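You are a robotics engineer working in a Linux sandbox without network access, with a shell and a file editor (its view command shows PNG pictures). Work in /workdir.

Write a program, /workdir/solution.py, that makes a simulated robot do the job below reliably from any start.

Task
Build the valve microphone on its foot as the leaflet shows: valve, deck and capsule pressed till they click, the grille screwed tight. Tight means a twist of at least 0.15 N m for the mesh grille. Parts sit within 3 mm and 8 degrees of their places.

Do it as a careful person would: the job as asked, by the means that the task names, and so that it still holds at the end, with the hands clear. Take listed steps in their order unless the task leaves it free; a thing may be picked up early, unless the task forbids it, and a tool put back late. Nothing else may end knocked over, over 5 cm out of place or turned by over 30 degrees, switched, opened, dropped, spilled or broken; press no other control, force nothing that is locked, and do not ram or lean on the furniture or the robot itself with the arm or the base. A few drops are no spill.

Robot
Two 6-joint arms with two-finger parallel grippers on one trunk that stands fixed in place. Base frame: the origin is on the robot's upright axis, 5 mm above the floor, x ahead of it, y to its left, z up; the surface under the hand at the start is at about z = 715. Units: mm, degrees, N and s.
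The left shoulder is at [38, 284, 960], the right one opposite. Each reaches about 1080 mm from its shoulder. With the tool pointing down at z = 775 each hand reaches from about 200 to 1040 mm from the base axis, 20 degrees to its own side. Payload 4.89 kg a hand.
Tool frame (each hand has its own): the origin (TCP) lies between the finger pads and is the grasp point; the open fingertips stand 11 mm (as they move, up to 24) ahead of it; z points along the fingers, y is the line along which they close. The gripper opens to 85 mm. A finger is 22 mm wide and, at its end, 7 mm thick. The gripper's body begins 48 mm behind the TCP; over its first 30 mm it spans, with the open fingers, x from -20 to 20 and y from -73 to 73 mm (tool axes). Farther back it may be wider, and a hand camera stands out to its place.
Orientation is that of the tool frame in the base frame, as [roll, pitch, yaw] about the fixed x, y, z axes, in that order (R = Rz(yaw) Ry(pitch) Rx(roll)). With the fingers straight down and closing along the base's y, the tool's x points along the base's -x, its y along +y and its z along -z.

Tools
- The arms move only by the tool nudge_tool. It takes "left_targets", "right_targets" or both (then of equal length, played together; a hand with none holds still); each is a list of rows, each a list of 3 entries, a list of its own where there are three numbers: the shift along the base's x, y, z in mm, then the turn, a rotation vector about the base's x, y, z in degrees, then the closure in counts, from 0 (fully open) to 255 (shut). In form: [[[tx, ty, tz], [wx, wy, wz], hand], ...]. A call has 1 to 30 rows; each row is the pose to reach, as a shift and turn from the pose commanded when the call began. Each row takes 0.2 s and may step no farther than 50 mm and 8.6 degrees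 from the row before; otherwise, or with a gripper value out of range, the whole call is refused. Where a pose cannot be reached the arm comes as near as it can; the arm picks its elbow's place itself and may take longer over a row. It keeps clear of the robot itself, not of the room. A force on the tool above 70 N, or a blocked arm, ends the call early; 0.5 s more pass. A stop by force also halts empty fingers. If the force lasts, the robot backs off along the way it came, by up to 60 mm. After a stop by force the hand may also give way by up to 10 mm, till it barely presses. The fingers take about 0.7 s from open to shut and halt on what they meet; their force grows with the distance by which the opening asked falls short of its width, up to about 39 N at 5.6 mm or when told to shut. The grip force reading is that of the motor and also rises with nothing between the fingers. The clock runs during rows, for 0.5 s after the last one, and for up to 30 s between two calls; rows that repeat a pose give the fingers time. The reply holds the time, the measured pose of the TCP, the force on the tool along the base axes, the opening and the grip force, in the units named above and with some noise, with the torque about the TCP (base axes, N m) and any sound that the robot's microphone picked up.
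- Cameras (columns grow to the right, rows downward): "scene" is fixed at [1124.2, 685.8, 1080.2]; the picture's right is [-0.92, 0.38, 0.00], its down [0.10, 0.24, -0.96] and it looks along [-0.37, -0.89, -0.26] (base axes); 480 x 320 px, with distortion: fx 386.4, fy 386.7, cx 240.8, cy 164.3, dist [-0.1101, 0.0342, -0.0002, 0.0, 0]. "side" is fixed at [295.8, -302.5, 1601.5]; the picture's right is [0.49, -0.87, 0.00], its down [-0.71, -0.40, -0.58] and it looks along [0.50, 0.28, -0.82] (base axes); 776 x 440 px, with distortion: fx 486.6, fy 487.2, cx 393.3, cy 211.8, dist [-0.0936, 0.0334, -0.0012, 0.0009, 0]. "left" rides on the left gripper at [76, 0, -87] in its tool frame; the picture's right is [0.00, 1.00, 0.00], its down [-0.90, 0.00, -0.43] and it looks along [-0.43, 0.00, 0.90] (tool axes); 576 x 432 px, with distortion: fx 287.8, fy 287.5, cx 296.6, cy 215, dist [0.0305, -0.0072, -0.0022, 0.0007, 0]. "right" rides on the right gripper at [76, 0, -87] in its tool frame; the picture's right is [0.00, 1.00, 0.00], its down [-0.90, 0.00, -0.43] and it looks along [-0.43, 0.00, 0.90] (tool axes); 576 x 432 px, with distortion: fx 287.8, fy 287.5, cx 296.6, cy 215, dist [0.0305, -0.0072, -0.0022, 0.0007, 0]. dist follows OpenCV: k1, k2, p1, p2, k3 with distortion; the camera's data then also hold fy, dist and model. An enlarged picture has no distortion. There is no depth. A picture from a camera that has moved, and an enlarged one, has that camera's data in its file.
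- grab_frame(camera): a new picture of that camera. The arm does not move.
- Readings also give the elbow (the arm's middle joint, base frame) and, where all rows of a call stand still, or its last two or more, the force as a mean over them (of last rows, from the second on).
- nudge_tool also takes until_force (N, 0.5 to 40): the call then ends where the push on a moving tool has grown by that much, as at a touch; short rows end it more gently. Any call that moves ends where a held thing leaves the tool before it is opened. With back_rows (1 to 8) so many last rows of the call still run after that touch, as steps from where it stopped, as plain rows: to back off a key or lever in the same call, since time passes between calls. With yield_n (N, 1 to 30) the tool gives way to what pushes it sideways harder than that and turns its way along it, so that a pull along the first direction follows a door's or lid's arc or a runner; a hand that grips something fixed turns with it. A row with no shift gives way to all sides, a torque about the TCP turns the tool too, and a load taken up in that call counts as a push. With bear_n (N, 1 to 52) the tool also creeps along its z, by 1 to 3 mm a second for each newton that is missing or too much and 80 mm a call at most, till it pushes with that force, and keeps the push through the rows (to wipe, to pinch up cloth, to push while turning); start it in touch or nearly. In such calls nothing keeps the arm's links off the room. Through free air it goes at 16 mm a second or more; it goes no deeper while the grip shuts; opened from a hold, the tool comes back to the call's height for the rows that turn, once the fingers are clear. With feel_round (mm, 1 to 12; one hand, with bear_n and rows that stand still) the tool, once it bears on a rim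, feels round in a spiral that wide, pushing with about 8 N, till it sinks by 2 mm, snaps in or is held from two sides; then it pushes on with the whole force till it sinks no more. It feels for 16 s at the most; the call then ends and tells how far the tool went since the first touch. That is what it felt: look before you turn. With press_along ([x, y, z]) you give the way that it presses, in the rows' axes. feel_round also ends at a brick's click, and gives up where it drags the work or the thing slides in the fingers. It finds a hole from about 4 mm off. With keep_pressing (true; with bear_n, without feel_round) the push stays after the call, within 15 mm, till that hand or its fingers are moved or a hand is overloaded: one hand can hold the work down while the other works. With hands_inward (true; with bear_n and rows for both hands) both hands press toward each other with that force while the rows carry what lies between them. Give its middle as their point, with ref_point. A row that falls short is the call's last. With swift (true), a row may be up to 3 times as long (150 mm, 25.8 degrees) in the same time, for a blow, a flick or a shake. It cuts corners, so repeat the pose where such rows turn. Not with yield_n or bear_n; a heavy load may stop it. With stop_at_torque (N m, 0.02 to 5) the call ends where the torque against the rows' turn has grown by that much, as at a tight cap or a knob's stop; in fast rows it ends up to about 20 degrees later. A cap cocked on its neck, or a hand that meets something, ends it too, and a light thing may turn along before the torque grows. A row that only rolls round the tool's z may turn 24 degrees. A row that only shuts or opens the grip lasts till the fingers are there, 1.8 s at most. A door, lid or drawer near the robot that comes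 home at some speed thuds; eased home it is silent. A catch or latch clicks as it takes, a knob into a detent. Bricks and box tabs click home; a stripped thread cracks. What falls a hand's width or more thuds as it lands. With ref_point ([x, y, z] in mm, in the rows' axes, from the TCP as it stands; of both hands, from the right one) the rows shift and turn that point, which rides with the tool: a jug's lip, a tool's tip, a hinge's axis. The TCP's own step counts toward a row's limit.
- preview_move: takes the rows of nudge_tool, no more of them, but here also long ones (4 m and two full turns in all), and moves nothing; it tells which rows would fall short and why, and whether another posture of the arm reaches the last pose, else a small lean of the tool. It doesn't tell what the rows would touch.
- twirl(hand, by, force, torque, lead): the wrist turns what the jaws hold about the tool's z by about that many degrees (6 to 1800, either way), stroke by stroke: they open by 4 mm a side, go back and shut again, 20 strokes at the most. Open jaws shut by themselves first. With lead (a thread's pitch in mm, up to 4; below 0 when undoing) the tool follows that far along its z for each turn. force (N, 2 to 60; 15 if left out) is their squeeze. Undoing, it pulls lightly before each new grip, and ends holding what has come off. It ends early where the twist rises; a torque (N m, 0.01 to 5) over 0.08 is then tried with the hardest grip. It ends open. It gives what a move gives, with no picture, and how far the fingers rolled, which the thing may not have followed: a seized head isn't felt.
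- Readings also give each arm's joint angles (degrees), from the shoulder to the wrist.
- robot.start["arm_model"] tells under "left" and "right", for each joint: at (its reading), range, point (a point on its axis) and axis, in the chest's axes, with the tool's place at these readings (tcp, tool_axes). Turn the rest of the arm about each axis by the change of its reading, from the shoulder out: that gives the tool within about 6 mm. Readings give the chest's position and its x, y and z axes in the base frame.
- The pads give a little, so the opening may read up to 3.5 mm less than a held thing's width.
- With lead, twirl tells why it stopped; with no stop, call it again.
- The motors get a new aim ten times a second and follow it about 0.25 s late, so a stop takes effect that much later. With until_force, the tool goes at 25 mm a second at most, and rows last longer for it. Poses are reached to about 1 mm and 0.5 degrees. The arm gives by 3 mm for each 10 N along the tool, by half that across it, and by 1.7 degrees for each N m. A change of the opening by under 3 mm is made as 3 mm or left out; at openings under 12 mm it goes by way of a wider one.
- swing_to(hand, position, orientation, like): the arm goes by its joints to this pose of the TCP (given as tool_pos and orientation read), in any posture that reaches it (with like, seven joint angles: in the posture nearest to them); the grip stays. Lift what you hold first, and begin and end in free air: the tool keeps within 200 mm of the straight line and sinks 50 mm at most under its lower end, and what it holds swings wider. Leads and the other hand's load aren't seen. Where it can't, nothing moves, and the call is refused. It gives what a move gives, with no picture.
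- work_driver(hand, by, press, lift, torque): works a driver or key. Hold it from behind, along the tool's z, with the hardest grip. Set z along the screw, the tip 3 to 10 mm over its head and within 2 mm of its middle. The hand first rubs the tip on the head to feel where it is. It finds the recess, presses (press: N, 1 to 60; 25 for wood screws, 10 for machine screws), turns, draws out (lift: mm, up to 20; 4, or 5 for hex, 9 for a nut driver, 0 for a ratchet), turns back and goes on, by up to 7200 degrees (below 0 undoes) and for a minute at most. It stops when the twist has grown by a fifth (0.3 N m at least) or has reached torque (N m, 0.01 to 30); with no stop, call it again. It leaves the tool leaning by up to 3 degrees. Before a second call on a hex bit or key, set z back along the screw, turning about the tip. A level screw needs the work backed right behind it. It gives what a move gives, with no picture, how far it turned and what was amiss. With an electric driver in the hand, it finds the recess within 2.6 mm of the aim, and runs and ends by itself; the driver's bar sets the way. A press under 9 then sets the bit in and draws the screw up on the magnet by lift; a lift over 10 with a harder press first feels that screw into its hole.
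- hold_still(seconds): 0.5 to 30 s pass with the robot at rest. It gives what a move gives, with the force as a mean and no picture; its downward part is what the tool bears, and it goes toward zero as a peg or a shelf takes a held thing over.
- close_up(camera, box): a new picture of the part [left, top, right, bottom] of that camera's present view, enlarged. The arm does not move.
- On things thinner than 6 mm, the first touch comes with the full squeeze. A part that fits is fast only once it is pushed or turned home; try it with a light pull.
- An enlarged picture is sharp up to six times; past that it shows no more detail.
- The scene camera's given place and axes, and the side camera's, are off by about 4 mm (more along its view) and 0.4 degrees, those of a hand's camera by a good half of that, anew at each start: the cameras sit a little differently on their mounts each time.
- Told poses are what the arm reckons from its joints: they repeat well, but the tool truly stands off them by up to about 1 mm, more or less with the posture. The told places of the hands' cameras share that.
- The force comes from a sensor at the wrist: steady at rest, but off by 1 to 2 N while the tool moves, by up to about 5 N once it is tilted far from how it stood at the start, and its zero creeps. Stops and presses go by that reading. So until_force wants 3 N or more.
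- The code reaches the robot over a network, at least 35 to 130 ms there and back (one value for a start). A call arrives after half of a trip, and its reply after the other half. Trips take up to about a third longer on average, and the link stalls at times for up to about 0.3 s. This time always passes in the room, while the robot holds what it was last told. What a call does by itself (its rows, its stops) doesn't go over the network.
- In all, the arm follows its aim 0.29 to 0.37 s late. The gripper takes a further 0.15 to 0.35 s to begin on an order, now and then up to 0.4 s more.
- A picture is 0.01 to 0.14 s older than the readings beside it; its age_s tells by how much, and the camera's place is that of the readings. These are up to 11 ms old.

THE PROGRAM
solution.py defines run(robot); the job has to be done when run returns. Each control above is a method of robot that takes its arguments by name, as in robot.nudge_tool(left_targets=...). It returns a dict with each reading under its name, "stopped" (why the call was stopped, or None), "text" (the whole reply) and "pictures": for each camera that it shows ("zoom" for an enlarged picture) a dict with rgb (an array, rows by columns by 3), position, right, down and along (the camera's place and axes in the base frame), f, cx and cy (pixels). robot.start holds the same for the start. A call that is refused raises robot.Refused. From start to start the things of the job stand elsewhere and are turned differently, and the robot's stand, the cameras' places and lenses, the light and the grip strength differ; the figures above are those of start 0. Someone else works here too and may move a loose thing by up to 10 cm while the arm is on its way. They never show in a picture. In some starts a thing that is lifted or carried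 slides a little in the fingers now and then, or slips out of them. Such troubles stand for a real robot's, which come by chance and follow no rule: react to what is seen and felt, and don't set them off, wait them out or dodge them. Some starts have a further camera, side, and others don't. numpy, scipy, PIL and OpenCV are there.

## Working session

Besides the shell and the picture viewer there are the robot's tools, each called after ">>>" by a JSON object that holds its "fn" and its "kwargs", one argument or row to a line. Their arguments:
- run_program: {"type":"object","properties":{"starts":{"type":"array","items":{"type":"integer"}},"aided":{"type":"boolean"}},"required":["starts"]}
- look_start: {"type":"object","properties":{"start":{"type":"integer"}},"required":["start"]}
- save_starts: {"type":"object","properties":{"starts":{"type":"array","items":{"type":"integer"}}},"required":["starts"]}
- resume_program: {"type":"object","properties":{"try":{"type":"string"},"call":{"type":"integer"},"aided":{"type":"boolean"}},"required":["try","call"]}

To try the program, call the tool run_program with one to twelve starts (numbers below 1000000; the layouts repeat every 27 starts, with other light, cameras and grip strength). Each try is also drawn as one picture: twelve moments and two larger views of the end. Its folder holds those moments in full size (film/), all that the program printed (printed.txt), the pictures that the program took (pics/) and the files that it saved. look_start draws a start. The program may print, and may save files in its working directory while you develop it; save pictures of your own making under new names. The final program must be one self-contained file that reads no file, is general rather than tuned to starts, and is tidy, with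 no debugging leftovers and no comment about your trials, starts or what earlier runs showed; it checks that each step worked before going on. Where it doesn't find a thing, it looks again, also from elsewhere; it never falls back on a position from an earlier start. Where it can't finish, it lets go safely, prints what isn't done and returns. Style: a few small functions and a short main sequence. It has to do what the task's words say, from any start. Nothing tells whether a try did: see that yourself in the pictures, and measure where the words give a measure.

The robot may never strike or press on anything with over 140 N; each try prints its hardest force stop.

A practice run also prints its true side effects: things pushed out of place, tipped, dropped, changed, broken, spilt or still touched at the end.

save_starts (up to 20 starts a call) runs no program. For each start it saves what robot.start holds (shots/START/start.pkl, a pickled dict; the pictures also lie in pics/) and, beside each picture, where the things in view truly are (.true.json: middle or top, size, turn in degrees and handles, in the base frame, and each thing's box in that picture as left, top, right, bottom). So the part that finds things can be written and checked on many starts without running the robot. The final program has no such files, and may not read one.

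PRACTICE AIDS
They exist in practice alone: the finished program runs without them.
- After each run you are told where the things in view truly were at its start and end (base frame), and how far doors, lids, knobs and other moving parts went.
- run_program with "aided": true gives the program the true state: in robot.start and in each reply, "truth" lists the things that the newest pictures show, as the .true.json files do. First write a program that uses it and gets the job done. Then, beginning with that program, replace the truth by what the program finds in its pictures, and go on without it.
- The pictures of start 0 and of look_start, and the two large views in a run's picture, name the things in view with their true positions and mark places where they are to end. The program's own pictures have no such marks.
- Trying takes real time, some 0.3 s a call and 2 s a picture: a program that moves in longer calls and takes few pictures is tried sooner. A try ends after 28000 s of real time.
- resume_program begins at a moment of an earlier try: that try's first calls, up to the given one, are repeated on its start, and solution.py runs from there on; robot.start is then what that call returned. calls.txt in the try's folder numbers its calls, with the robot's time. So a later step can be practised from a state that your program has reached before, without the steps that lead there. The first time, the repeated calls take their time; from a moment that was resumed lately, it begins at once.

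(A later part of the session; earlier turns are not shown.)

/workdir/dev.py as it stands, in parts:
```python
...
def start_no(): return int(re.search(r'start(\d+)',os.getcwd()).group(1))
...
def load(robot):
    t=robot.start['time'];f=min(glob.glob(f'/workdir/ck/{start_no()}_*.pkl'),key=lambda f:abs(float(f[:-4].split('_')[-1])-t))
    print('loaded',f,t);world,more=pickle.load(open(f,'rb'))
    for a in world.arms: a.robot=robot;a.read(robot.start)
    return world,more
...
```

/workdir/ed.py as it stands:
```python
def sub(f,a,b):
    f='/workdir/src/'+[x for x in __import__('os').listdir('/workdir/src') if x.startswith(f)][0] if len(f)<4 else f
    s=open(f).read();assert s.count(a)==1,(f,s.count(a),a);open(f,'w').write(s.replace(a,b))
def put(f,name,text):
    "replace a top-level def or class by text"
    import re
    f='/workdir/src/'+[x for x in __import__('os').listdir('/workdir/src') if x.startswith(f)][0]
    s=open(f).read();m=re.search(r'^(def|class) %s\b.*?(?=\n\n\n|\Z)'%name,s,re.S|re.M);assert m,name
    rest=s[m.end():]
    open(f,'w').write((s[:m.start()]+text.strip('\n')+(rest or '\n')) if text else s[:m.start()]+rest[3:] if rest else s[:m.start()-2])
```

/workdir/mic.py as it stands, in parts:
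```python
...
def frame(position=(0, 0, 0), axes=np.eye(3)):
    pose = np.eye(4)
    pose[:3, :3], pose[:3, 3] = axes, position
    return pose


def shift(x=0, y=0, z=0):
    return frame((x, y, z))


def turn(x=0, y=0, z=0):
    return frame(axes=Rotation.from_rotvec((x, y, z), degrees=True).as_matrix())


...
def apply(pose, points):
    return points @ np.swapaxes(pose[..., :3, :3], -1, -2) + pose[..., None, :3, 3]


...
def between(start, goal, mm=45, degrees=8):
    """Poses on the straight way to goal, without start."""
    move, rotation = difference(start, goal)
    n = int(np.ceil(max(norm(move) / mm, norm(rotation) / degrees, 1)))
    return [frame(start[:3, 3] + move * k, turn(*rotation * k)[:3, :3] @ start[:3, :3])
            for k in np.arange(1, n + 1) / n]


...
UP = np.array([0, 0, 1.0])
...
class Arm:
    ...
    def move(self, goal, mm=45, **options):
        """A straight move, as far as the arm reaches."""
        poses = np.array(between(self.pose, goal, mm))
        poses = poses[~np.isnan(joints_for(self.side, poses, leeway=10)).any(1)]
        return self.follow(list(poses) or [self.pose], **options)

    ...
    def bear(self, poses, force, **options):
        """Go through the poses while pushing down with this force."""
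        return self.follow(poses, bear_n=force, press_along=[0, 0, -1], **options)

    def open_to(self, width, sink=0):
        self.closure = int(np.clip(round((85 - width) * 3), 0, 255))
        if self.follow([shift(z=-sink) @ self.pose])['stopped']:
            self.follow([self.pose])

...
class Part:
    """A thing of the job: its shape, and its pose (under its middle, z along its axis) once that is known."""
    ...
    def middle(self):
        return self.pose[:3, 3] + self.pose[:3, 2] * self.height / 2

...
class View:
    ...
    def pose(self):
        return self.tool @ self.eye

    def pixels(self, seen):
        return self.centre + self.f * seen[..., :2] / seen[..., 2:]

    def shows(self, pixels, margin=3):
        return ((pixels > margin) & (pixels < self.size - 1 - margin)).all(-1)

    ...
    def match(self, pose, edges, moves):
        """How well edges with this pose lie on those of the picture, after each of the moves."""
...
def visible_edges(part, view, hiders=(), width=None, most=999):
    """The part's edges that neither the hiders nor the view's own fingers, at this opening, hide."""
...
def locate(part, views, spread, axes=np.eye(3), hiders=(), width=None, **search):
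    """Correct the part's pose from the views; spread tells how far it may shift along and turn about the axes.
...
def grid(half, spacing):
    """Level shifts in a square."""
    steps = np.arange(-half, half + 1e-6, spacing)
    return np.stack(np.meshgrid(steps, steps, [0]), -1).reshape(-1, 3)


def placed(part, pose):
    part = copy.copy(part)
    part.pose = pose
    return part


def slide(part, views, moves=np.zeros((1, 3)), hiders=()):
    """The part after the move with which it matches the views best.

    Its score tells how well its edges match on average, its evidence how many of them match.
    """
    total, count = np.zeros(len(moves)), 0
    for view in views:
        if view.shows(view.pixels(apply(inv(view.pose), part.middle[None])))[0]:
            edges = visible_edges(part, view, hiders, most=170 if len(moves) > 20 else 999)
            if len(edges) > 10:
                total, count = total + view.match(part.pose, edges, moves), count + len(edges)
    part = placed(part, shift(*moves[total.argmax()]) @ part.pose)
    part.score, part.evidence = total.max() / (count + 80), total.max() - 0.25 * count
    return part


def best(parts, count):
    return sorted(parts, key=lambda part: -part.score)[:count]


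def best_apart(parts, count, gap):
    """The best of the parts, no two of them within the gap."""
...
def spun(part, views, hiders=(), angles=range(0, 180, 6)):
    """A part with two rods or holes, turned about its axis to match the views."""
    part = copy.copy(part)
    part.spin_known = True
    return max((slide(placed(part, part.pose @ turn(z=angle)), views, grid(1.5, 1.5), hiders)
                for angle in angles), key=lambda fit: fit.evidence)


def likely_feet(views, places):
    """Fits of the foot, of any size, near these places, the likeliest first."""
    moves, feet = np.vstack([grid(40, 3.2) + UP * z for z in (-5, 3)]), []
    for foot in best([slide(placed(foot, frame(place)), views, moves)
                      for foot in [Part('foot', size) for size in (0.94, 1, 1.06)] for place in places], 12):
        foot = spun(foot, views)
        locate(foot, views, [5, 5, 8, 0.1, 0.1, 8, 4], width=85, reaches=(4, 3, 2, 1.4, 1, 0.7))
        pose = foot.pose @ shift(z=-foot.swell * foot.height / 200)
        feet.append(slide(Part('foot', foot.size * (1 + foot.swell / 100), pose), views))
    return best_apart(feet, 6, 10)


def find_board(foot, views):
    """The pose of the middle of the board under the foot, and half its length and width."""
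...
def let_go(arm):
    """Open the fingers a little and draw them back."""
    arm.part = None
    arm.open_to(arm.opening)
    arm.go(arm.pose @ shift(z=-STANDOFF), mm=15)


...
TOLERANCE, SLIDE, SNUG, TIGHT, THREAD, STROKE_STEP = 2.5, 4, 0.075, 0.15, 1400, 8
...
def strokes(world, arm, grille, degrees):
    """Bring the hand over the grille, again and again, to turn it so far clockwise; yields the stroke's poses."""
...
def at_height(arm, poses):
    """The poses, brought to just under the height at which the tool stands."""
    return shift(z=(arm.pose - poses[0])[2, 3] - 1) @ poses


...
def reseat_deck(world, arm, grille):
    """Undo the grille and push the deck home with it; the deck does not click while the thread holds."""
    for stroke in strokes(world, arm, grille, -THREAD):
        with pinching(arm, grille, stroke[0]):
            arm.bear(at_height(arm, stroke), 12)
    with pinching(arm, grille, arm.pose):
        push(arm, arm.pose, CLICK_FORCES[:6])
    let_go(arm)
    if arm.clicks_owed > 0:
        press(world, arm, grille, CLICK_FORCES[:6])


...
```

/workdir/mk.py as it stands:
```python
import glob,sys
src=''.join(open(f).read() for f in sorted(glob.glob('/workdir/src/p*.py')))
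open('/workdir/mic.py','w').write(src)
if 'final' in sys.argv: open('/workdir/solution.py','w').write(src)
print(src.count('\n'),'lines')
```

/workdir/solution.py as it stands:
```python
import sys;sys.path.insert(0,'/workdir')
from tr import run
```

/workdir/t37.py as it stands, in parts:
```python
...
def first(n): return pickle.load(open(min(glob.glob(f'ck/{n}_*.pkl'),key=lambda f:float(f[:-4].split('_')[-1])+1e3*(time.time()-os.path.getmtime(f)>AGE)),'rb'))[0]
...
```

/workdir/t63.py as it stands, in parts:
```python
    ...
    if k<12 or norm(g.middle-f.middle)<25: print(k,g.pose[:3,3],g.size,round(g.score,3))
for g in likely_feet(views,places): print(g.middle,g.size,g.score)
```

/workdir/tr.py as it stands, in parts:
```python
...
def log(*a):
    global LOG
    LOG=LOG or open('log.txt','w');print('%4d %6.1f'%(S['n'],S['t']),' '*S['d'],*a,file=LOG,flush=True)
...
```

```bash
cd /workdir; grep -nE "^ ?(48[0-6]|60[5-9]|61[0-9]|62[0-2]) " runs/104_start133/log.txt | cut -c1-230; grep -n "^TILTS" -A3 src/p8*.py; grep -n "def pads_at" -A10 src/p8*.py
```

```text
270: 483  825.7   > l {'until_force': 4} [861.7, -26.3, 939.2] F [0.0, -0.9, 1.3] M [0.11, 0.06, 0.02] w 31.9 stopped in row 8 (left hand): the force on th
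271: 484  827.3   > l {'bear_n': 12} [861.6, -26.4, 938.8] F [0.0, -0.4, 11.8] M [0.09, 0.17, 0.0] w 31.9 
272: 485  829.4   > l {'bear_n': 12, 'stop_at_torque': 0.09375} [862.6, -25.6, 938.6] F [0.4, -1.8, 12.7] M [0.16, 0.08, 0.02] w 31.9 
333: 605 1035.1   > l {'bear_n': 12, 'stop_at_torque': 0.09375} [862.4, -26.6, 936.0] F [0.1, -1.2, 1.7] M [0.18, 0.06, -0.01] w 31.9 stopped in row 7 (left hand): the torque grew by the amount asked; the commanded pose is now the
334: 611 1044.9   > l {'bear_n': 14} [861.2, -26.6, 922.1] F [-1.8, -2.6, 13.9] M [0.13, 0.09, 0.16] w 48.0 
335: 612 1046.7   > l {'bear_n': 14} [861.6, -26.6, 922.0] F [-3.8, -3.0, 13.8] M [-0.15, 0.16, 0.16] w 47.5 
336: 613 1048.0   > heard: pop l {'bear_n': 14} [862.4, -26.8, 922.0] F [-2.9, -3.8, 13.9] M [-0.05, 0.06, 0.04] w 47.5 
337: 614 1049.8   > heard: snap l {} [862.3, -26.7, 922.1] F [0.0, -0.4, 0.6] M [0.05, 0.01, 0.0] w 85.2 
338: 619 1056.0   > heard: pop l {'bear_n': 14} [861.8, -25.9, 921.8] F [-1.2, -0.2, 14.2] M [0.09, 0.12, 0.13] w 48.0 
339: 620 1057.7   let_go left
340: 622 1060.0   reseat_deck left grille
19:TILTS = [(0, 0, 3.5, 0)] + [(sign * tilt, sign * aside, depth, cost) for tilt, aside, depth, cost in (
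20-    (8, 2, 3.5, 1.5), (15, 3.75, 3.5, 3), (22, 5.5, 3.5, 4.5), (30, 7.5, 3.5, 6), (36, 7.5, 3.5, 7.5),
21-    (42, 7.5, 3.5, 9), (45, 0, 3.5, 13), (52, 7.5, 3.5, 15), (60, 0, 3.5, 20), (75, 0, 4, 25),
22-    (90, 0, 7, 30), (90, 0, 3, 35)) for sign in (1, -1)]
30:def pads_at(low, width, tilt, aside, depth):
31-    """The tool's pose in a part's frame, with the pads' lowest point at height low."""
32-    height = low + 3.5 + (7.5 - abs(aside)) * abs(np.sin(np.radians(tilt)))
33-    return shift(z=height) @ DOWN @ turn(y=-tilt) @ shift(-aside, 0, depth - fingertip(width))
34-
35-
36-def end_for_end(part):
37-    return shift(z=part.height) @ turn(y=180)
38-
39-
40-def grips(part):
```

```bash
cd /workdir; cat > t64.py <<'E'
from dev import *
import time,sys
w=pickle.load(open('runs/104_start140/w153.pkl','rb'))
views=[s.view for s in w.scans if s.view.pose[2,2]<-.5]
print(len(views),[round(v.pose[2,2],2) for v in views], views[0].rgb.shape)
f=Part('foot',.958,frame((865,231.5,725))@turn(z=-136))
def slide2(part, views, moves, width):
    total, count = np.zeros(len(moves)), 0
    for view in views:
        if view.shows(view.pixels(apply(inv(view.pose), part.middle[None])))[0]:
            edges = visible_edges(part, view, (), width, most=170)
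            if len(edges) > 10:
                total, count = total + view.match(part.pose, edges, moves), count + len(edges)
    part = placed(part, shift(*moves[total.argmax()]) @ part.pose)
    part.score, part.evidence = total.max() / (count + 80), total.max() - 0.25 * count
    return part
places = grid(480, 80) + (780, 0, w.table + 14);places=places[abs(places[:, 0] - 780) < 250]
moves=np.vstack([grid(40, 3.2) + UP * z for z in (-5, 3)])
t=time.time()
c=[slide2(placed(foot, frame(place)), views, moves,85) for foot in [Part('foot', size) for size in (0.94, 1, 1.06)] for place in places]
print(time.time()-t)
for k,g in enumerate(best_apart(c,40,25)):
    s=spun(g,views)
    sup=locate(s, views, [5, 5, 8, 0.1, 0.1, 8, 4], width=85, reaches=(4, 3, 2, 1.4, 1, 0.7))
    print(k,g.pose[:3,3].round(),g.size,round(g.score,3),round(sup,2),round(slide2(s,views,np.zeros((1,3)),85).score,3),'***' if norm((g.middle-f.middle)[:2])<25 else '')
print(time.time()-t)
E
python3 t64.py; ls runs/104_start140/*.pkl; grep -n "def look_closely" -A14 src/p1*.py;  grep -n "def look(" -A16 src/p1*.py
```

```text
4 [np.float64(-0.9), np.float64(-0.65), np.float64(-0.9), np.float64(-0.65)] (435, 576, 3)
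4.015284538269043
0 [602.  69. 722.] 0.94 0.213 0.34 0.23 
1 [628. 290. 722.] 1.06 0.195 0.22 0.228 
2 [804. 142. 730.] 0.94 0.17 0.35 0.16 
3 [551. 462. 730.] 1.06 0.15 0.16 0.076 
4 [743. 146. 722.] 1.06 0.147 0.19 0.17 
5 [ 644. -331.  722.] 0.94 0.14 0.29 0.149 
6 [814.  40. 730.] 1 0.132 0.15 0.155 
7 [865. 229. 722.] 1 0.131 0.52 0.152 ***
8 [990.  91. 730.] 0.94 0.116 0.23 0.074 
9 [983. -21. 722.] 0.94 0.114 0.25 0.123 
10 [906.  -5. 722.] 0.94 0.112 0.19 0.078 
11 [718. 162. 722.] 0.94 0.112 0.2 0.114 
12 [1009.  -66.  730.] 1.06 0.106 0.24 0.111 
13 [593. 494. 730.] 0.94 0.104 0.17 0.109 
14 [791. 270. 730.] 1 0.103 0.24 0.091 
15 [ 714. -126.  722.] 1.06 0.099 0.27 0.074 
16 [ 682. -357.  730.] 0.94 0.099 0.3 0.115 
17 [727. 120. 722.] 0.94 0.098 0.16 0.107 
18 [ 762. -130.  722.] 0.94 0.094 0.21 0.072 
19 [ 974. -203.  730.] 1.06 0.092 0.14 0.061 
20 [702. -82. 730.] 0.94 0.091 0.19 0.093 
21 [839. -94. 722.] 0.94 0.09 0.26 0.093 
22 [ 650. -162.  730.] 1.06 0.088 0.26 0.073 
23 [785. 338. 722.] 0.94 0.087 0.17 0.093 
24 [ 852. -280.  730.] 0.94 0.085 0.18 0.055 
25 [ 801. -168.  722.] 1.06 0.084 0.2 0.083 
26 [954.  53. 722.] 0.94 0.084 0.17 0.072 
27 [ 986. -222.  722.] 0.94 0.083 0.17 0.033 
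28 [1057.  158.  722.] 0.94 0.078 0.27 0.064 
29 [ 929. -203.  722.] 0.94 0.077 0.17 0.087 
30 [ 794. -264.  722.] 0.94 0.076 0.09 0.073 
31 [887. 293. 722.] 1.06 0.075 0.18 0.086 
32 [926. 440. 730.] 1 0.074 0.29 0.068 
33 [938. 251. 722.] 1.06 0.074 0.2 0.07 
34 [942. 158. 722.] 0.94 0.073 0.16 0.08 
35 [ 884. -178.  722.] 1.06 0.073 0.16 0.102 
36 [ 900. -245.  730.] 1 0.072 0.18 0.06 
37 [836. 136. 722.] 1 0.072 0.21 0.093 
38 [1034. -171.  730.] 1 0.071 0.22 0.074 
39 [961. -94. 722.] 0.94 0.07 0.19 0.09 
30.591495037078857
runs/104_start140/w1043.pkl
runs/104_start140/w1214.pkl
runs/104_start140/w153.pkl
runs/104_start140/w307.pkl
runs/104_start140/w463.pkl
runs/104_start140/w997.pkl
256:    def look_closely(self):
257-        """The view above the fingers at three times the size, put together from enlarged pictures."""
258-        whole, size = self.look(), np.array(self.lens['rgb'].shape[1::-1])
259-        enlarge, shape = np.diag([3.0, 3, 1]), (3 * whole.size[0], 2 * whole.size[1])
260-        rgb = cv2.warpAffine(whole.rgb, enlarge[:2], shape, borderMode=cv2.BORDER_REPLICATE)
261-        for corner in itertools.product((0, 0.32, 0.64), (0, 0.32)):
262-            tile = self.photograph([*(size * corner), *(size * np.add(corner, 0.36))])
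263-            warp = (enlarge @ whole.matrix @ inv(tile.matrix))[:2]
264-            inside = cv2.warpAffine(np.ones(tile.size[::-1], 'u1'), warp, shape, flags=cv2.INTER_NEAREST) > 0
265-            patch = cv2.warpAffine(tile.rgb, warp, shape, borderMode=cv2.BORDER_REPLICATE)[inside]
266-            rgb[inside] = np.minimum(patch * (rgb[inside].mean(0) / patch.mean(0)), 255)
267-        return View(rgb, enlarge @ whole.matrix, self.pose, self.eye)
246:    def look(self, point=None, radius=None):
247-        """An undistorted picture of the whole view, or of so much round a point."""
248-        size = np.array(self.lens['rgb'].shape[1::-1])
249-        middle, half = size / 2, size / 2
250-        if point is not None:
251-            seen = lens_matrix(self.lens) @ apply(inv(self.pose @ self.eye), np.array([point]))[0]
252-            half = half * np.clip(2 * radius * self.lens['f'] / seen[2] / size[1], 1 / 6, 1)
253-            middle = np.clip(seen[:2] / seen[2], half, size - half)
254-        return self.photograph([*(middle - half), *(middle + half)])
255-
256-    def look_closely(self):
257-        """The view above the fingers at three times the size, put together from enlarged pictures."""
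258-        whole, size = self.look(), np.array(self.lens['rgb'].shape[1::-1])
259-        enlarge, shape = np.diag([3.0, 3, 1]), (3 * whole.size[0], 2 * whole.size[1])
260-        rgb = cv2.warpAffine(whole.rgb, enlarge[:2], shape, borderMode=cv2.BORDER_REPLICATE)
261-        for corner in itertools.product((0, 0.32, 0.64), (0, 0.32)):
262-            tile = self.photograph([*(size * corner), *(size * np.add(corner, 0.36))])
```

```bash
cd /workdir; cat > e1.py <<'E'
from ed import *
sub('p6','def slide(part, views, moves=np.zeros((1, 3)), hiders=()):','def slide(part, views, moves=np.zeros((1, 3)), hiders=(), width=None):')
sub('p6','visible_edges(part, view, hiders, most=170','visible_edges(part, view, hiders, width, most=170')
put('p6','likely_feet','''def likely_feet(views, places):
    """Fits of the foot, of any size, near these places, the likeliest first."""
    moves, feet = np.vstack([grid(40, 3.2) + UP * z for z in (-5, 3)]), []
    rough = [slide(placed(foot, frame(place)), views, moves, width=85)
             for foot in [Part('foot', size) for size in (0.94, 1, 1.06)] for place in places]
    for foot in dict.fromkeys(best(rough, 8) + best_apart(rough, 20, 25)):
        foot = spun(foot, views)
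        support = locate(foot, views, [5, 5, 8, 0.1, 0.1, 8, 4], width=85, reaches=(4, 3, 2, 1.4, 1, 0.7))
        pose = foot.pose @ shift(z=-foot.swell * foot.height / 200)
        feet.append(slide(Part('foot', foot.size * (1 + foot.swell / 100), pose), views, width=85))
        feet[-1].score += support
    return best_apart(feet, 6, 10)
''')
sub('p9','''            arm.bear(at_height(arm, stroke), 12)
    with pinching''','''            arm.bear(at_height(arm, stroke), 12)
        if arm.clicks_owed <= 0:
            break
    with pinching''')
E
python3 e1.py; python3 mk.py; cat > t65.py <<'E'
from dev import *
import glob,sys,re
for r in sys.argv[1:]:
    fs=sorted(glob.glob('runs/%s/w*.pkl'%r),key=lambda s:int(re.findall(r'w(\d+)',s)[-1]))
    w=pickle.load(open(fs[0],'rb')); f=None
    for x in fs:
        f=pickle.load(open(x,'rb')).parts.get('foot')
        if f: break
    views=[s.view for s in w.scans if s.view.pose[2,2]<-.5]
    places = grid(480, 80) + (780, 0, w.table + 14);places=places[abs(places[:, 0] - 780) < 250]
    print(r,[(round(g.score,2),int(norm(g.middle-f.middle))) for g in likely_feet(views,places)][:4],flush=True)
E
(python3 t65.py 104_start140 104_start133 104_start134 & python3 t65.py 104_start114 104_start135 104_start136; wait) 2>&1 | sed 's/np.float64//g'; for r in 104_start13{3,4,5,6,7,8,9}; do echo $r $(grep "heard" runs/$r/log.txt | head -5 | sed -E "s/.*heard: ([a-z]+).*\{([^}]*)\}.*/\1(\2)/" | tr -d "'"); done
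```

```text
1922 lines
104_start140 [((0.75), 13), ((0.63), 306), ((0.53), 109), ((0.51), 618)]
104_start114 [((1.19), 1), ((0.56), 138), ((0.49), 128), ((0.43), 373)]
104_start133 [((1.09), 1), ((0.6), 381), ((0.58), 300), ((0.55), 345)]
104_start135 [((1.26), 1), ((0.61), 347), ((0.58), 288), ((0.54), 416)]
Traceback (most recent call last):
  File "/workdir/t65.py", line 5, in <module>
    w=pickle.load(open(fs[0],'rb')); f=None
                       ~~^^^
IndexError: list index out of range
104_start134 [((1.15), 28), ((0.53), 297), ((0.51), 406), ((0.48), 125)]
104_start133 snap(bear_n: 20) snap(until_force: 9) snap(bear_n: 44) pop(bear_n: 12, stop_at_torque: 0.09375) snap()
104_start134 snap(bear_n: 12) snap(bear_n: 44) snap(bear_n: 44) pop(until_force: 4) snap()
104_start135 snap(bear_n: 12) snap(bear_n: 28) snap(bear_n: 52) pop(until_force: 4) snap()
104_start136 snap(bear_n: 12) snap(bear_n: 36) snap(until_force: 9)
104_start137 snap(bear_n: 12) snap(bear_n: 52) snap(bear_n: 12)
104_start138 snap(bear_n: 36) snap(bear_n: 36) snap(bear_n: 52) pop(until_force: 4) snap()
104_start139 snap(bear_n: 20) snap(bear_n: 36) snap(bear_n: 52) pop(until_force: 4) snap()
```

```bash
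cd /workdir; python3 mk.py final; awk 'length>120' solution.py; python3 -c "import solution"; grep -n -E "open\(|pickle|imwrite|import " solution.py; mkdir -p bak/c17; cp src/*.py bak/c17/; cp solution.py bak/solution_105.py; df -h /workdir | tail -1
```

```text
1922 lines
7:import collections
8:import contextlib
9:import copy
10:import functools
11:import itertools
12:import re
14:import cv2
15:import numpy as np
16:from numpy.linalg import inv, norm
17:from scipy import ndimage
18:from scipy.spatial import cKDTree
19:from scipy.spatial.distance import cdist
20:from scipy.spatial.transform import Rotation
/dev/vda        252G   48G   34G  59% /
```

>>> {"fn": "run_program", "kwargs": {
  "starts": [142,143,144,145]
}}

```text
start 142: the program ran to its end; ended at 2756 s after 1868 calls; force stops 0; side effects: none; picture: runs/105_start142/film.png
truly, at the start (base frame, mm): transformer can middle [757.0, 416.0, 731.0], turned -156.0 degrees; round circuit card middle [937.0, 545.0, 727.0], turned -47.0 degrees; trim ring middle [639.0, 235.0, 734.0], turned 94.0 degrees; body tube middle [766.0, 122.0, 774.0], turned 159.0 degrees; foam windscreen middle [856.0, 158.0, 758.0], turned -132.0 degrees; miniature valve middle [901.0, 371.0, 755.0], turned -132.0 degrees; capsule deck middle [1038.0, 304.0, 741.0], turned 82.0 degrees; microphone capsule middle [950.0, 129.0, 729.0], turned -111.0 degrees; mesh grille middle [654.0, 97.0, 745.0], turned 176.0 degrees; coiled lead middle [863.0, -258.0, 1130.0], turned -42.0 degrees; yellow duster middle [753.0, -68.0, 737.0], its own corners [[692.0, -138.0, 720.0], [750.0, -50.0, 720.0], [867.0, -40.0, 720.0], [748.0, -172.0, 720.0]], 30% lying open; microphone foot middle [831.0, 293.0, 800.0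], turned -132.0 degrees
truly, at the end (base frame, mm): transformer can middle [832.0, 293.0, 794.0], turned 155.0 degrees; round circuit card middle [831.0, 293.0, 812.0], turned 48.0 degrees; trim ring middle [831.0, 293.0, 782.0], turned 5.0 degrees; body tube middle [832.0, 293.0, 829.0], turned 162.0 degrees; foam windscreen middle [847.0, 300.0, 931.0], turned -136.0 degrees; miniature valve middle [831.0, 293.0, 831.0], turned -157.0 degrees; capsule deck middle [832.0, 293.0, 871.0], turned 49.0 degrees; microphone capsule middle [832.0, 293.0, 883.0], turned -114.0 degrees; mesh grille middle [832.0, 293.0, 898.0], turned -28.0 degrees; coiled lead middle [863.0, -258.0, 1130.0], turned -42.0 degrees
Mishap: the foam slipped out of the fingers
Mishap: the foam is nowhere to be seen
Mishap: the foam is nowhere to be seen
Mishap: the foam is nowhere to be seen
Mishap: the foam is nowhere to be seen
Mishap: the foam is nowhere to be seen
Mishap: the foam is nowhere to be seen
Mishap: the foam is nowhere to be seen
Mishap: the foam is nowhere to be seen
Stopped, because the foam is nowhere to be seen. Not built in: foam.

start 143: the program ran to its end; ended at 976 s after 603 calls; force stops 0; side effects: none; picture: runs/105_start143/film.png
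truly, at the start (base frame, mm): transformer can middle [864.0, -215.0, 725.0], turned -35.0 degrees; round circuit card middle [914.0, 26.0, 733.0], turned -69.0 degrees; trim ring middle [521.0, -26.0, 719.0], turned -4.0 degrees; body tube middle [566.0, -319.0, 736.0], turned -37.0 degrees; foam windscreen middle [669.0, -200.0, 751.0], turned -168.0 degrees; miniature valve middle [807.0, 16.0, 748.0], turned -131.0 degrees; capsule deck middle [968.0, -19.0, 735.0], turned 9.0 degrees; microphone capsule middle [866.0, 143.0, 723.0], turned 89.0 degrees; mesh grille middle [447.0, -116.0, 738.0], turned 102.0 degrees; coiled lead middle [776.0, -618.0, 1124.0], turned -41.0 degrees; yellow duster middle [663.0, -429.0, 732.0], its own corners [[602.0, -501.0, 715.0], [660.0, -411.0, 715.0], [776.0, -400.0, 715.0], [659.0, -533.0, 715.0]], 30% lying open; microphone foot middle [735.0, -67.0, 789.0], turned -131.0 degrees; microphone job board middle [755.0, -84.0, 720.0], turned -131.0 degrees; microphone leaflet middle [1024.0, -294.0, 847.0], turned -132.0 degrees
truly, at the end (base frame, mm): transformer can middle [736.0, -68.0, 783.0], turned 56.0 degrees; round circuit card middle [736.0, -68.0, 800.0], turned 48.0 degrees; trim ring middle [735.0, -68.0, 772.0], turned -16.0 degrees; body tube middle [735.0, -68.0, 816.0], turned -153.0 degrees; foam windscreen middle [736.0, -68.0, 893.0], turned 168.0 degrees; miniature valve middle [736.0, -68.0, 817.0], turned -114.0 degrees; capsule deck middle [736.0, -68.0, 855.0], turned 48.0 degrees; microphone capsule middle [736.0, -68.0, 865.0], turned 90.0 degrees; mesh grille middle [736.0, -68.0, 879.0], turned -61.0 degrees; coiled lead middle [776.0, -618.0, 1124.0], turned -41.0 degrees; yellow duster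 middle [663.0, -429.0, 732.0], its own corners [[602.0, -501.0, 715.0], [660.0, -411.0, 715.0], [776.0, -400.0, 715.0], [659.0, -533.0, 715.0]], 30% lying open
Mishap: stopped in row 9 (left hand): the force on the tool changed by as much as was asked; the commanded pose now lies on the row's line, as far along as the tool got
Mishap: the grille slipped out of the fingers

start 144: the program ran to its end; ended at 934 s after 546 calls; force stops 0; side effects: none; picture: runs/105_start144/film.png
truly, at the start (base frame, mm): transformer can middle [970.0, -69.0, 733.0], turned -158.0 degrees; round circuit card middle [642.0, -24.0, 717.0], turned -133.0 degrees; trim ring middle [621.0, -397.0, 715.0], turned -156.0 degrees; body tube middle [648.0, -275.0, 761.0], turned 172.0 degrees; foam windscreen middle [755.0, -263.0, 747.0], turned -132.0 degrees; miniature valve middle [806.0, -53.0, 743.0], turned -132.0 degrees; capsule deck middle [834.0, -171.0, 731.0], turned -117.0 degrees; microphone capsule middle [925.0, 6.0, 724.0], turned 139.0 degrees; mesh grille middle [557.0, -132.0, 734.0], turned 24.0 degrees; yellow duster middle [657.0, -491.0, 728.0], its own corners [[595.0, -562.0, 711.0], [654.0, -474.0, 711.0], [771.0, -464.0, 711.0], [652.0, -595.0, 711.0]], 30% lying open; coiled lead middle [767.0, -682.0, 1121.0], turned -42.0 degrees; microphone foot middle [736.0, -132.0, 784.0], turned -132.0 degrees; microphone job board middle [754.0, -148.0, 717.0], turned -132.0 degrees
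truly, at the end (base frame, mm): transformer can middle [737.0, -132.0, 779.0], turned -140.0 degrees; round circuit card middle [737.0, -132.0, 796.0], turned -132.0 degrees; trim ring middle [737.0, -132.0, 768.0], turned -66.0 degrees; body tube middle [737.0, -131.0, 811.0], turned 174.0 degrees; foam windscreen middle [738.0, -132.0, 887.0], turned -132.0 degrees; miniature valve middle [737.0, -132.0, 813.0], turned -55.0 degrees; capsule deck middle [737.0, -132.0, 849.0], turned -132.0 degrees; microphone capsule middle [737.0, -132.0, 860.0], turned 30.0 degrees; mesh grille middle [737.0, -132.0, 873.0], turned 102.0 degrees; coiled lead middle [767.0, -682.0, 1121.0], turned -42.0 degrees

start 145: the program ran to its end; ended at 1157 s after 711 calls; force stops 0; side effects: none; picture: runs/105_start145/film.png
truly, at the start (base frame, mm): transformer can middle [970.0, -45.0, 724.0], turned 116.0 degrees; round circuit card middle [960.0, 30.0, 720.0], turned -97.0 degrees; trim ring middle [549.0, -179.0, 730.0], turned -148.0 degrees; body tube middle [649.0, -283.0, 768.0], turned 77.0 degrees; foam windscreen middle [763.0, -223.0, 751.0], turned 59.0 degrees; miniature valve middle [798.0, 1.0, 748.0], turned -131.0 degrees; capsule deck middle [778.0, 174.0, 722.0], turned -82.0 degrees; microphone capsule middle [679.0, 26.0, 723.0], turned -101.0 degrees; mesh grille middle [658.0, -182.0, 750.0], turned 29.0 degrees; yellow duster middle [657.0, -441.0, 730.0], its own corners [[597.0, -513.0, 714.0], [654.0, -423.0, 714.0], [771.0, -411.0, 714.0], [654.0, -545.0, 714.0]], 30% lying open; microphone foot middle [729.0, -79.0, 793.0], turned -131.0 degrees; microphone job board middle [748.0, -96.0, 719.0], turned -131.0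 degrees; coiled lead middle [771.0, -629.0, 1123.0], turned -41.0 degrees; capsule holder middle [875.0, -65.0, 730.0], turned -131.0 degrees
truly, at the end (base frame, mm): transformer can middle [729.0, -79.0, 787.0], turned -156.0 degrees; round circuit card middle [729.0, -79.0, 805.0], turned -131.0 degrees; trim ring middle [729.0, -79.0, 775.0], turned -149.0 degrees; body tube middle [728.0, -79.0, 822.0], turned 83.0 degrees; foam windscreen middle [729.0, -79.0, 906.0], turned 61.0 degrees; miniature valve middle [729.0, -79.0, 824.0], turned -152.0 degrees; capsule deck middle [729.0, -79.0, 864.0], turned -131.0 degrees; microphone capsule middle [729.0, -79.0, 876.0], turned -98.0 degrees; mesh grille middle [729.0, -79.0, 890.0], turned 8.0 degrees
Mishap: the foam slipped out of the fingers
Mishap: the foam slipped out of the fingers
```

View /workdir/runs/105_start142/film.png

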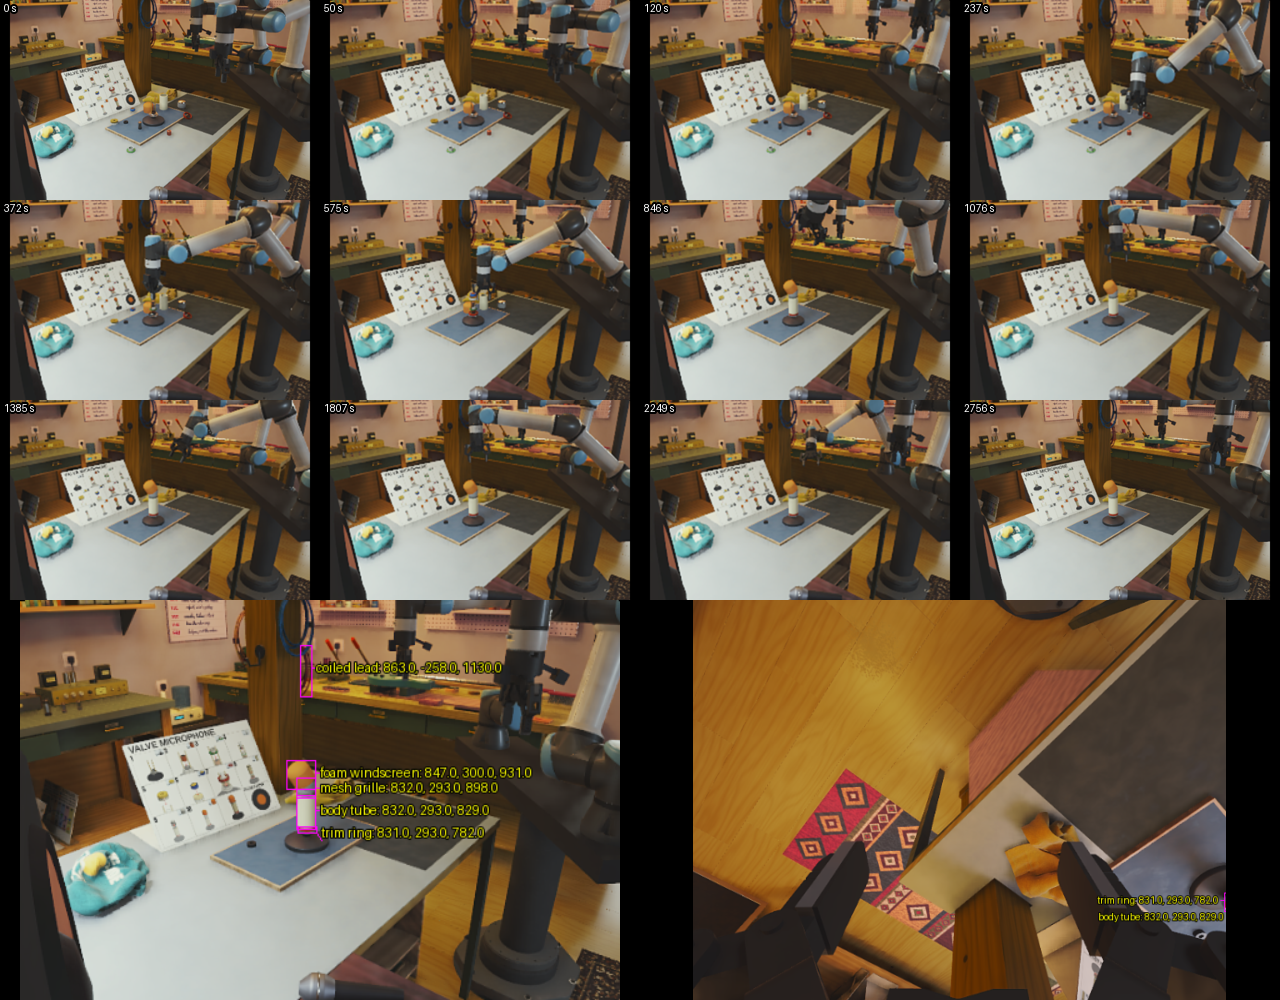

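```bash
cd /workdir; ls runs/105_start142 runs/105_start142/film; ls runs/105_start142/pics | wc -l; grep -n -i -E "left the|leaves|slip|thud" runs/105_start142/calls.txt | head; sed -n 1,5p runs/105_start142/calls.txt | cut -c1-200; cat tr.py
```

```text
runs/105_start142:
calls.txt
film
film.png
pics
printed.txt
solution.py

runs/105_start142/film:
00_0s.png
01_50s.png
02_120s.png
03_237s.png
04_372s.png
05_575s.png
06_846s.png
07_1076s.png
08_1385s.png
09_1807s.png
10_2249s.png
11_2756s.png
2620
1 1.5 s nudge_tool
2 1.6 s close_up
3 1.6 s close_up
4 3.0 s nudge_tool
5 3.1 s close_up
"development runner: traces mic.py, saves overlays and checkpoints"
import sys,time,traceback,os
os.environ['OPENBLAS_NUM_THREADS']='1'
from dev import *
cv2.setNumThreads(1)
S=dict(t=0,n=0,d=0,t0=time.time());LOG=None
def log(*a):
    global LOG
    LOG=LOG or open('log.txt','w');print('%4d %6.1f'%(S['n'],S['t']),' '*S['d'],*a,file=LOG,flush=True)
class Proxy:
    def __init__(s,r): s.r=r;s.start=r.start;s.Refused=r.Refused
    def __getattr__(s,k):
        f=getattr(s.r,k)
        def g(**a):
            S['n']+=1;r=f(**a);S['t']=r.get('time',S['t']);S['last']=r
            heard=re.findall('heard:.*',r['text']);opt={x:y for x,y in a.items() if x in('bear_n','until_force','feel_round','stop_at_torque')}
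            if r['stopped'] or heard or 'bear_n' in a:
                h='left' if 'left_targets' in a else 'right'
                log('>',*heard,h[0],opt,r.get(h+'_tool_pos'),'F',r.get(h+'_contact_force'),'M',r.get(h+'_wrist_torque'),'w',r.get(h+'_width'),(r['stopped'] or '')[:(45 if 'changed by' in (r['stopped'] or '') else 170)])
            return r
        return g
def brief(x):
    if isinstance(x,(Part,Arm)): return x.name
    if isinstance(x,str): return x
    if isinstance(x,Grip): return 'grip(tilt %d cost %.0f)'%(np.degrees(np.arccos(-x.pose[2,2]*.99999))*np.sign(-x.pose[2,0]+1e-9),x.cost)
    if isinstance(x,(float,bool,np.floating)): return '%.2f'%x
    return ''
def dump(w):
    if isinstance(w,World): pickle.dump(w,open('w%d.pkl'%S['n'],'wb'))
def trace(name):
    f=getattr(mic,name)
    def g(*a,**k):
        log(name,*filter(None,map(brief,a)));S['d']+=1
        if name=='set_down': dump(a[0])
        if os.path.exists('/workdir/STOP') and name==open('/workdir/STOP').read().strip(): raise RuntimeError('stop')
        try:
            r=f(*a,**k)
            if brief(r): log('=',brief(r))
            return r
        except SETBACKS as e:
            if not hasattr(e,'told'): e.told=1;log('!!',type(e).__name__,e,'' if isinstance(e,Trouble) else traceback.format_exc());S['bad']=S.get('bad',0)+1;dump(a[0])
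            raise
        finally: S['d']-=1
    setattr(mic,name,g)
_locate=mic.locate
def locate2(part,views,spread,axes=np.eye(3),hiders=(),width=None,**k):
    p0=part.pose;m0=part.middle;r=_locate(part,views,spread,axes,hiders,width,**k);who=sys._getframe(1).f_code.co_name
    if who not in('rated','likely_feet'):
        for v in views[-2:]: show(v,[part],f'{who}_{part.name} {r:.2f}',hiders,width)
        log('fit#%d'%N[0],who,part.name,len(views),'%.2f'%r,(part.middle-m0)@axes,difference(p0,part.pose)[1]@axes,'sw %.2f'%part.swell)
    return r
mic.locate=locate2
_slide=mic.slide
def slide2(part,views,*a,**k):
    r=_slide(part,views,*a,**k)
    if part.name=='can' and 'check_seat' in [sys._getframe(i).f_code.co_name for i in (1,2)]: log('way',round(r.pose[2,2]),'ev %.0f'%r.evidence)
    return r
mic.slide=slide2
def checkpoint(world,tag):
    robot=world.arms[0].robot;r=robot.hold_still(seconds=.5);os.makedirs('/workdir/ck',exist_ok=True)
    pickle.dump((world,S['n']),open(f'/workdir/ck/{start_no()}_{r["time"]}.pkl','wb'))
    log('CHECKPOINT',tag,'MB',__import__('resource').getrusage(0).ru_maxrss//1024,'real %.0f'%(time.time()-S['t0']));S.setdefault('ck',[]).append(f"{tag[:4]}@{S['n']}")
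def run(robot):
    for n in 'map_bench find_foot find_parts examine pick set_down show_underside lower insert check_seat press screw fetch let_go seek_foot empty_hands reseat_deck'.split():
        if hasattr(mic,n): trace(n)
    if robot.start['time']>1: robot.start['pictures']=pickle.load(open('/workdir/shots/1/start.pkl','rb'))['pictures']
    robot=Proxy(robot);survey0,build0=mic.survey,mic.build_in
    def survey(world):
        if robot.start['time']<1: survey0(world);log(world.builder.name,world.size,{k:p.middle.round().tolist() for k,p in world.parts.items()});return
        t=robot.start['time'];f=min(glob.glob(f'/workdir/ck/{start_no()}_*.pkl'),key=lambda f:abs(float(f[:-4].split('_')[-1])-t))
        w,S['n']=pickle.load(open(f,'rb'));world.__dict__.update(w.__dict__)
        for a in world.arms: a.robot=robot;a.__dict__.setdefault('opening',85);a.__dict__.setdefault('clicks_owed',0);a.read(robot.start)
    def build_in(world,name):
        if name in world.foot.built: return
        if os.path.exists('/workdir/CK') and S.get('name')!=name: checkpoint(world,name)
        if S.get('name')!=name: S['bad']=0
        if S['bad']>7: raise RuntimeError('too many mishaps')
        S['name']=name
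        log('=====',name);S['world']=world;return build0(world,name)
    mic.survey,mic.build_in=survey,build_in
    try: mic.run(robot)
    except Exception as e: log(traceback.format_exc());print('EXC',repr(e))
    w=S.get('world');print('built',w and len(w.foot.built),'t',S['t'],'real %.0f'%(time.time()-S['t0']),*S.get('ck',[])[-2:],'MB',__import__('resource').getrusage(0).ru_maxrss//1024)
```

```bash
cd /workdir; ls CK STOP 2>&1; grep -n "def start_no" -A3 dev.py; awk '$2>740 && $2<850' runs/105_start142/calls.txt | tr '\n' ';' | sed 's/nudge_tool/n/g; s/close_up/c/g; s/ s / /g' | cut -c1-1500; echo; grep -n "def bear" -A12 src/p1*.py; grep -n "slipped out" -B14 -A6 src/p1*.py; grep -n "'grille'" src/p2*.py; grep -n "'foam'" src/p2*.py
cat > exp1.py <<'E'
import tr
from tr import *
def tips(arm,grille,stroke,force,fine):
    arm.open_to(1.3 * grille.radius)
    zero = arm.torque[2]
    arm.move(shift(z=6) @ stroke[0], mm=2.5, until_force=4)
    arm.bear([arm.pose] * 5, 12)
    arm.bear([arm.pose] * 8, force)
    if not fine:
        stopped = arm.bear(at_height(arm, stroke[1:]), force, stop_at_torque=1.25 * SNUG)['stopped']
    else:
        stopped=False
        for pose in [p for pair in zip(stroke[:6],stroke[1:6]) for p in between(*pair,degrees=3)]:
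            arm.bear(at_height(arm,[pose]*3),force)
            if arm.torque[2]-zero>.3: break
    t=arm.torque[2]
    arm.bear([arm.pose] * 8, 5)
    arm.move(shift(z=20) @ arm.pose)
    log('twist',t-arm.torque[2],'owed',arm.clicks_owed)
    return stopped
def screw(world,arm,grille):
    n=0
    for k,stroke in enumerate(strokes(world,arm,grille,3*THREAD)):
        if k==0: log('stroke',len(stroke),stroke[0][:3,2])
        if n==0:
            if tips(arm,grille,stroke,22,False) and k*8*len(stroke)>900: n=1
        else:
            tips(arm,grille,stroke,(22,30,40,30)[n-1],True);n+=1
            if n==5: break
        if arm.clicks_owed>0: break
    let_go(arm)
    raise RuntimeError('exp done')
def run(robot):
    if str(start_no())=='133': mic.screw=screw
    else:
        def fetch(*a): raise RuntimeError('stop')
        mic.fetch=fetch
    tr.run(robot)
E
touch CK; printf "import sys;sys.path.insert(0,'/workdir')\nfrom exp1 import run\n" > solution.py; python3 -c "import solution"
```

```text
ls: cannot access 'STOP': No such file or directory
CK
5:def start_no(): return int(re.search(r'start(\d+)',os.getcwd()).group(1))
6-def short(n): return {'windscreen':'foam'}.get(n.split()[-1],n.split()[-1])
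7-def truth_of(s):
8-    th={}
436 740.3 n;437 741.6 n;438 742.9 n;439 744.2 n;440 746.1 n;441 746.9 n;442 748.4 n;443 748.5 c;444 749.7 n;445 756.5 n;446 759.8 n;447 759.8 c;448 766.6 n;449 767.6 n;450 767.7 c;451 769.6 n;452 776.1 n;453 776.2 c;454 778.0 n;455 780.7 n;456 782.1 n;457 782.2 c;458 784.7 n;459 787.2 n;460 788.7 n;461 790.1 n;462 791.4 n;463 792.3 n;464 795.1 n;465 795.1 c;466 795.2 c;467 795.4 c;468 795.5 c;469 795.6 c;470 795.8 c;471 795.9 c;472 802.7 n;473 804.4 n;474 804.4 c;475 804.5 c;476 804.7 c;477 804.8 c;478 804.9 c;479 805.1 c;480 805.2 c;481 808.0 n;482 808.0 c;483 808.1 c;484 808.3 c;485 808.4 c;486 808.5 c;487 808.7 c;488 808.8 c;489 813.8 n;490 813.9 c;491 814.0 c;492 814.1 c;493 814.3 c;494 814.4 c;495 814.5 c;496 814.7 c;497 821.2 n;498 821.3 c;499 821.4 c;500 821.5 c;501 821.7 c;502 821.8 c;503 822.0 c;504 822.1 c;505 824.6 n;506 824.7 c;507 824.8 c;508 824.9 c;509 825.1 c;510 825.2 c;511 825.4 c;512 825.5 c;513 832.3 n;514 833.5 n;515 833.6 c;516 833.7 c;517 833.9 c;518 834.0 c;519 834.1 c;520 834.3 c;521 834.4 c;522 841.2 n;523 842.0 n;524 842.1 c;525 842.2 c;526 842.4 c;527 842.5 c;528 842.6 c;529 842.8 c;530 842.9 c;531 846.0 n;532 846.1 c;533 846.2 c;534 846.4 c;535 846.5 c;536 846.6 c;537 846.8 c;538 846.9 c;

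63:def bearing(v):
64-    return np.degrees(np.arctan2(v[1], v[0]))
65-
66-
67-def difference(start, goal):
68-    """The shift and the rotation vector, in base axes, that lead from start to goal."""
69-    rotation = Rotation.from_matrix(goal[:3, :3] @ start[:3, :3].T)
70-    return goal[:3, 3] - start[:3, 3], rotation.as_rotvec(degrees=True)
71-
72-
73-def between(start, goal, mm=45, degrees=8):
74-    """Poses on the straight way to goal, without start."""
75-    move, rotation = difference(start, goal)
--
232:    def bear(self, poses, force, **options):
233-        """Go through the poses while pushing down with this force."""
234-        return self.follow(poses, bear_n=force, press_along=[0, 0, -1], **options)
235-
236-    def open_to(self, width, sink=0):
237-        self.closure = int(np.clip(round((85 - width) * 3), 0, 255))
238-        if self.follow([shift(z=-sink) @ self.pose])['stopped']:
239-            self.follow([self.pose])
240-
241-    def photograph(self, box):
242-        picture = self.call('close_up', camera=self.name, box=[int(v) for v in box])['pictures']['zoom']
243-        self.stand(camera_pose(picture) @ inv(self.told_eye))
244-        return View(picture['rgb'], lens_matrix(picture), self.pose, self.eye)
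178-            return getattr(self.robot, tool)(**arguments)
179-        except self.robot.Refused as refusal:
180-            raise Trouble('%s was refused: %s' % (tool, refusal)) from None
181-
182-    def read(self, reply):
183-        axes = Rotation.from_euler('xyz', reply[self.name + '_orientation'], degrees=True).as_matrix()
184-        self.stand(frame(reply[self.name + '_tool_pos'], axes))
185-        self.width = reply[self.name + '_width']
186-        self.force = np.array(reply[self.name + '_contact_force'])
187-        self.torque = np.array(reply[self.name + '_wrist_torque'])
188-        heard = ''.join(re.findall('heard:.*', reply['text']))
189-        self.clicks_owed += heard.count('pop') - heard.count('snap') - heard.count('click')
190-        if self.part and ('left the tool' in (reply['stopped'] or '') or self.width < 4):
191-            name, self.part = self.part.name, None
192:            raise Lost('the %s slipped out of the fingers' % name)
193-        return reply
194-
195-    def stand(self, pose):
196-        self.pose = pose
197-        if self.part:
198-            self.part.pose = pose @ self.held
30:    'grille': [(AXIS, True, [(20, 0, 1), (24.28, 0, 1), (24.28, 10.2, 1), (24.28, 39.7, 1), (21.95, 45.4, 1),
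39:         'capsule': (140.3, 146.8), 'ring': (44.4, 146.8), 'tube': (54.3, 146.8), 'grille': (139, 147),
32:    'foam': [(AXIS, True, [(24.8, 0, 1), (29.47, 0, 1), (29.47, 35.8, 1), (27, 43.8, 0), (18.9, 49.8, 0), (0, 52, 0),
40:         'foam': (153, 189)}
```

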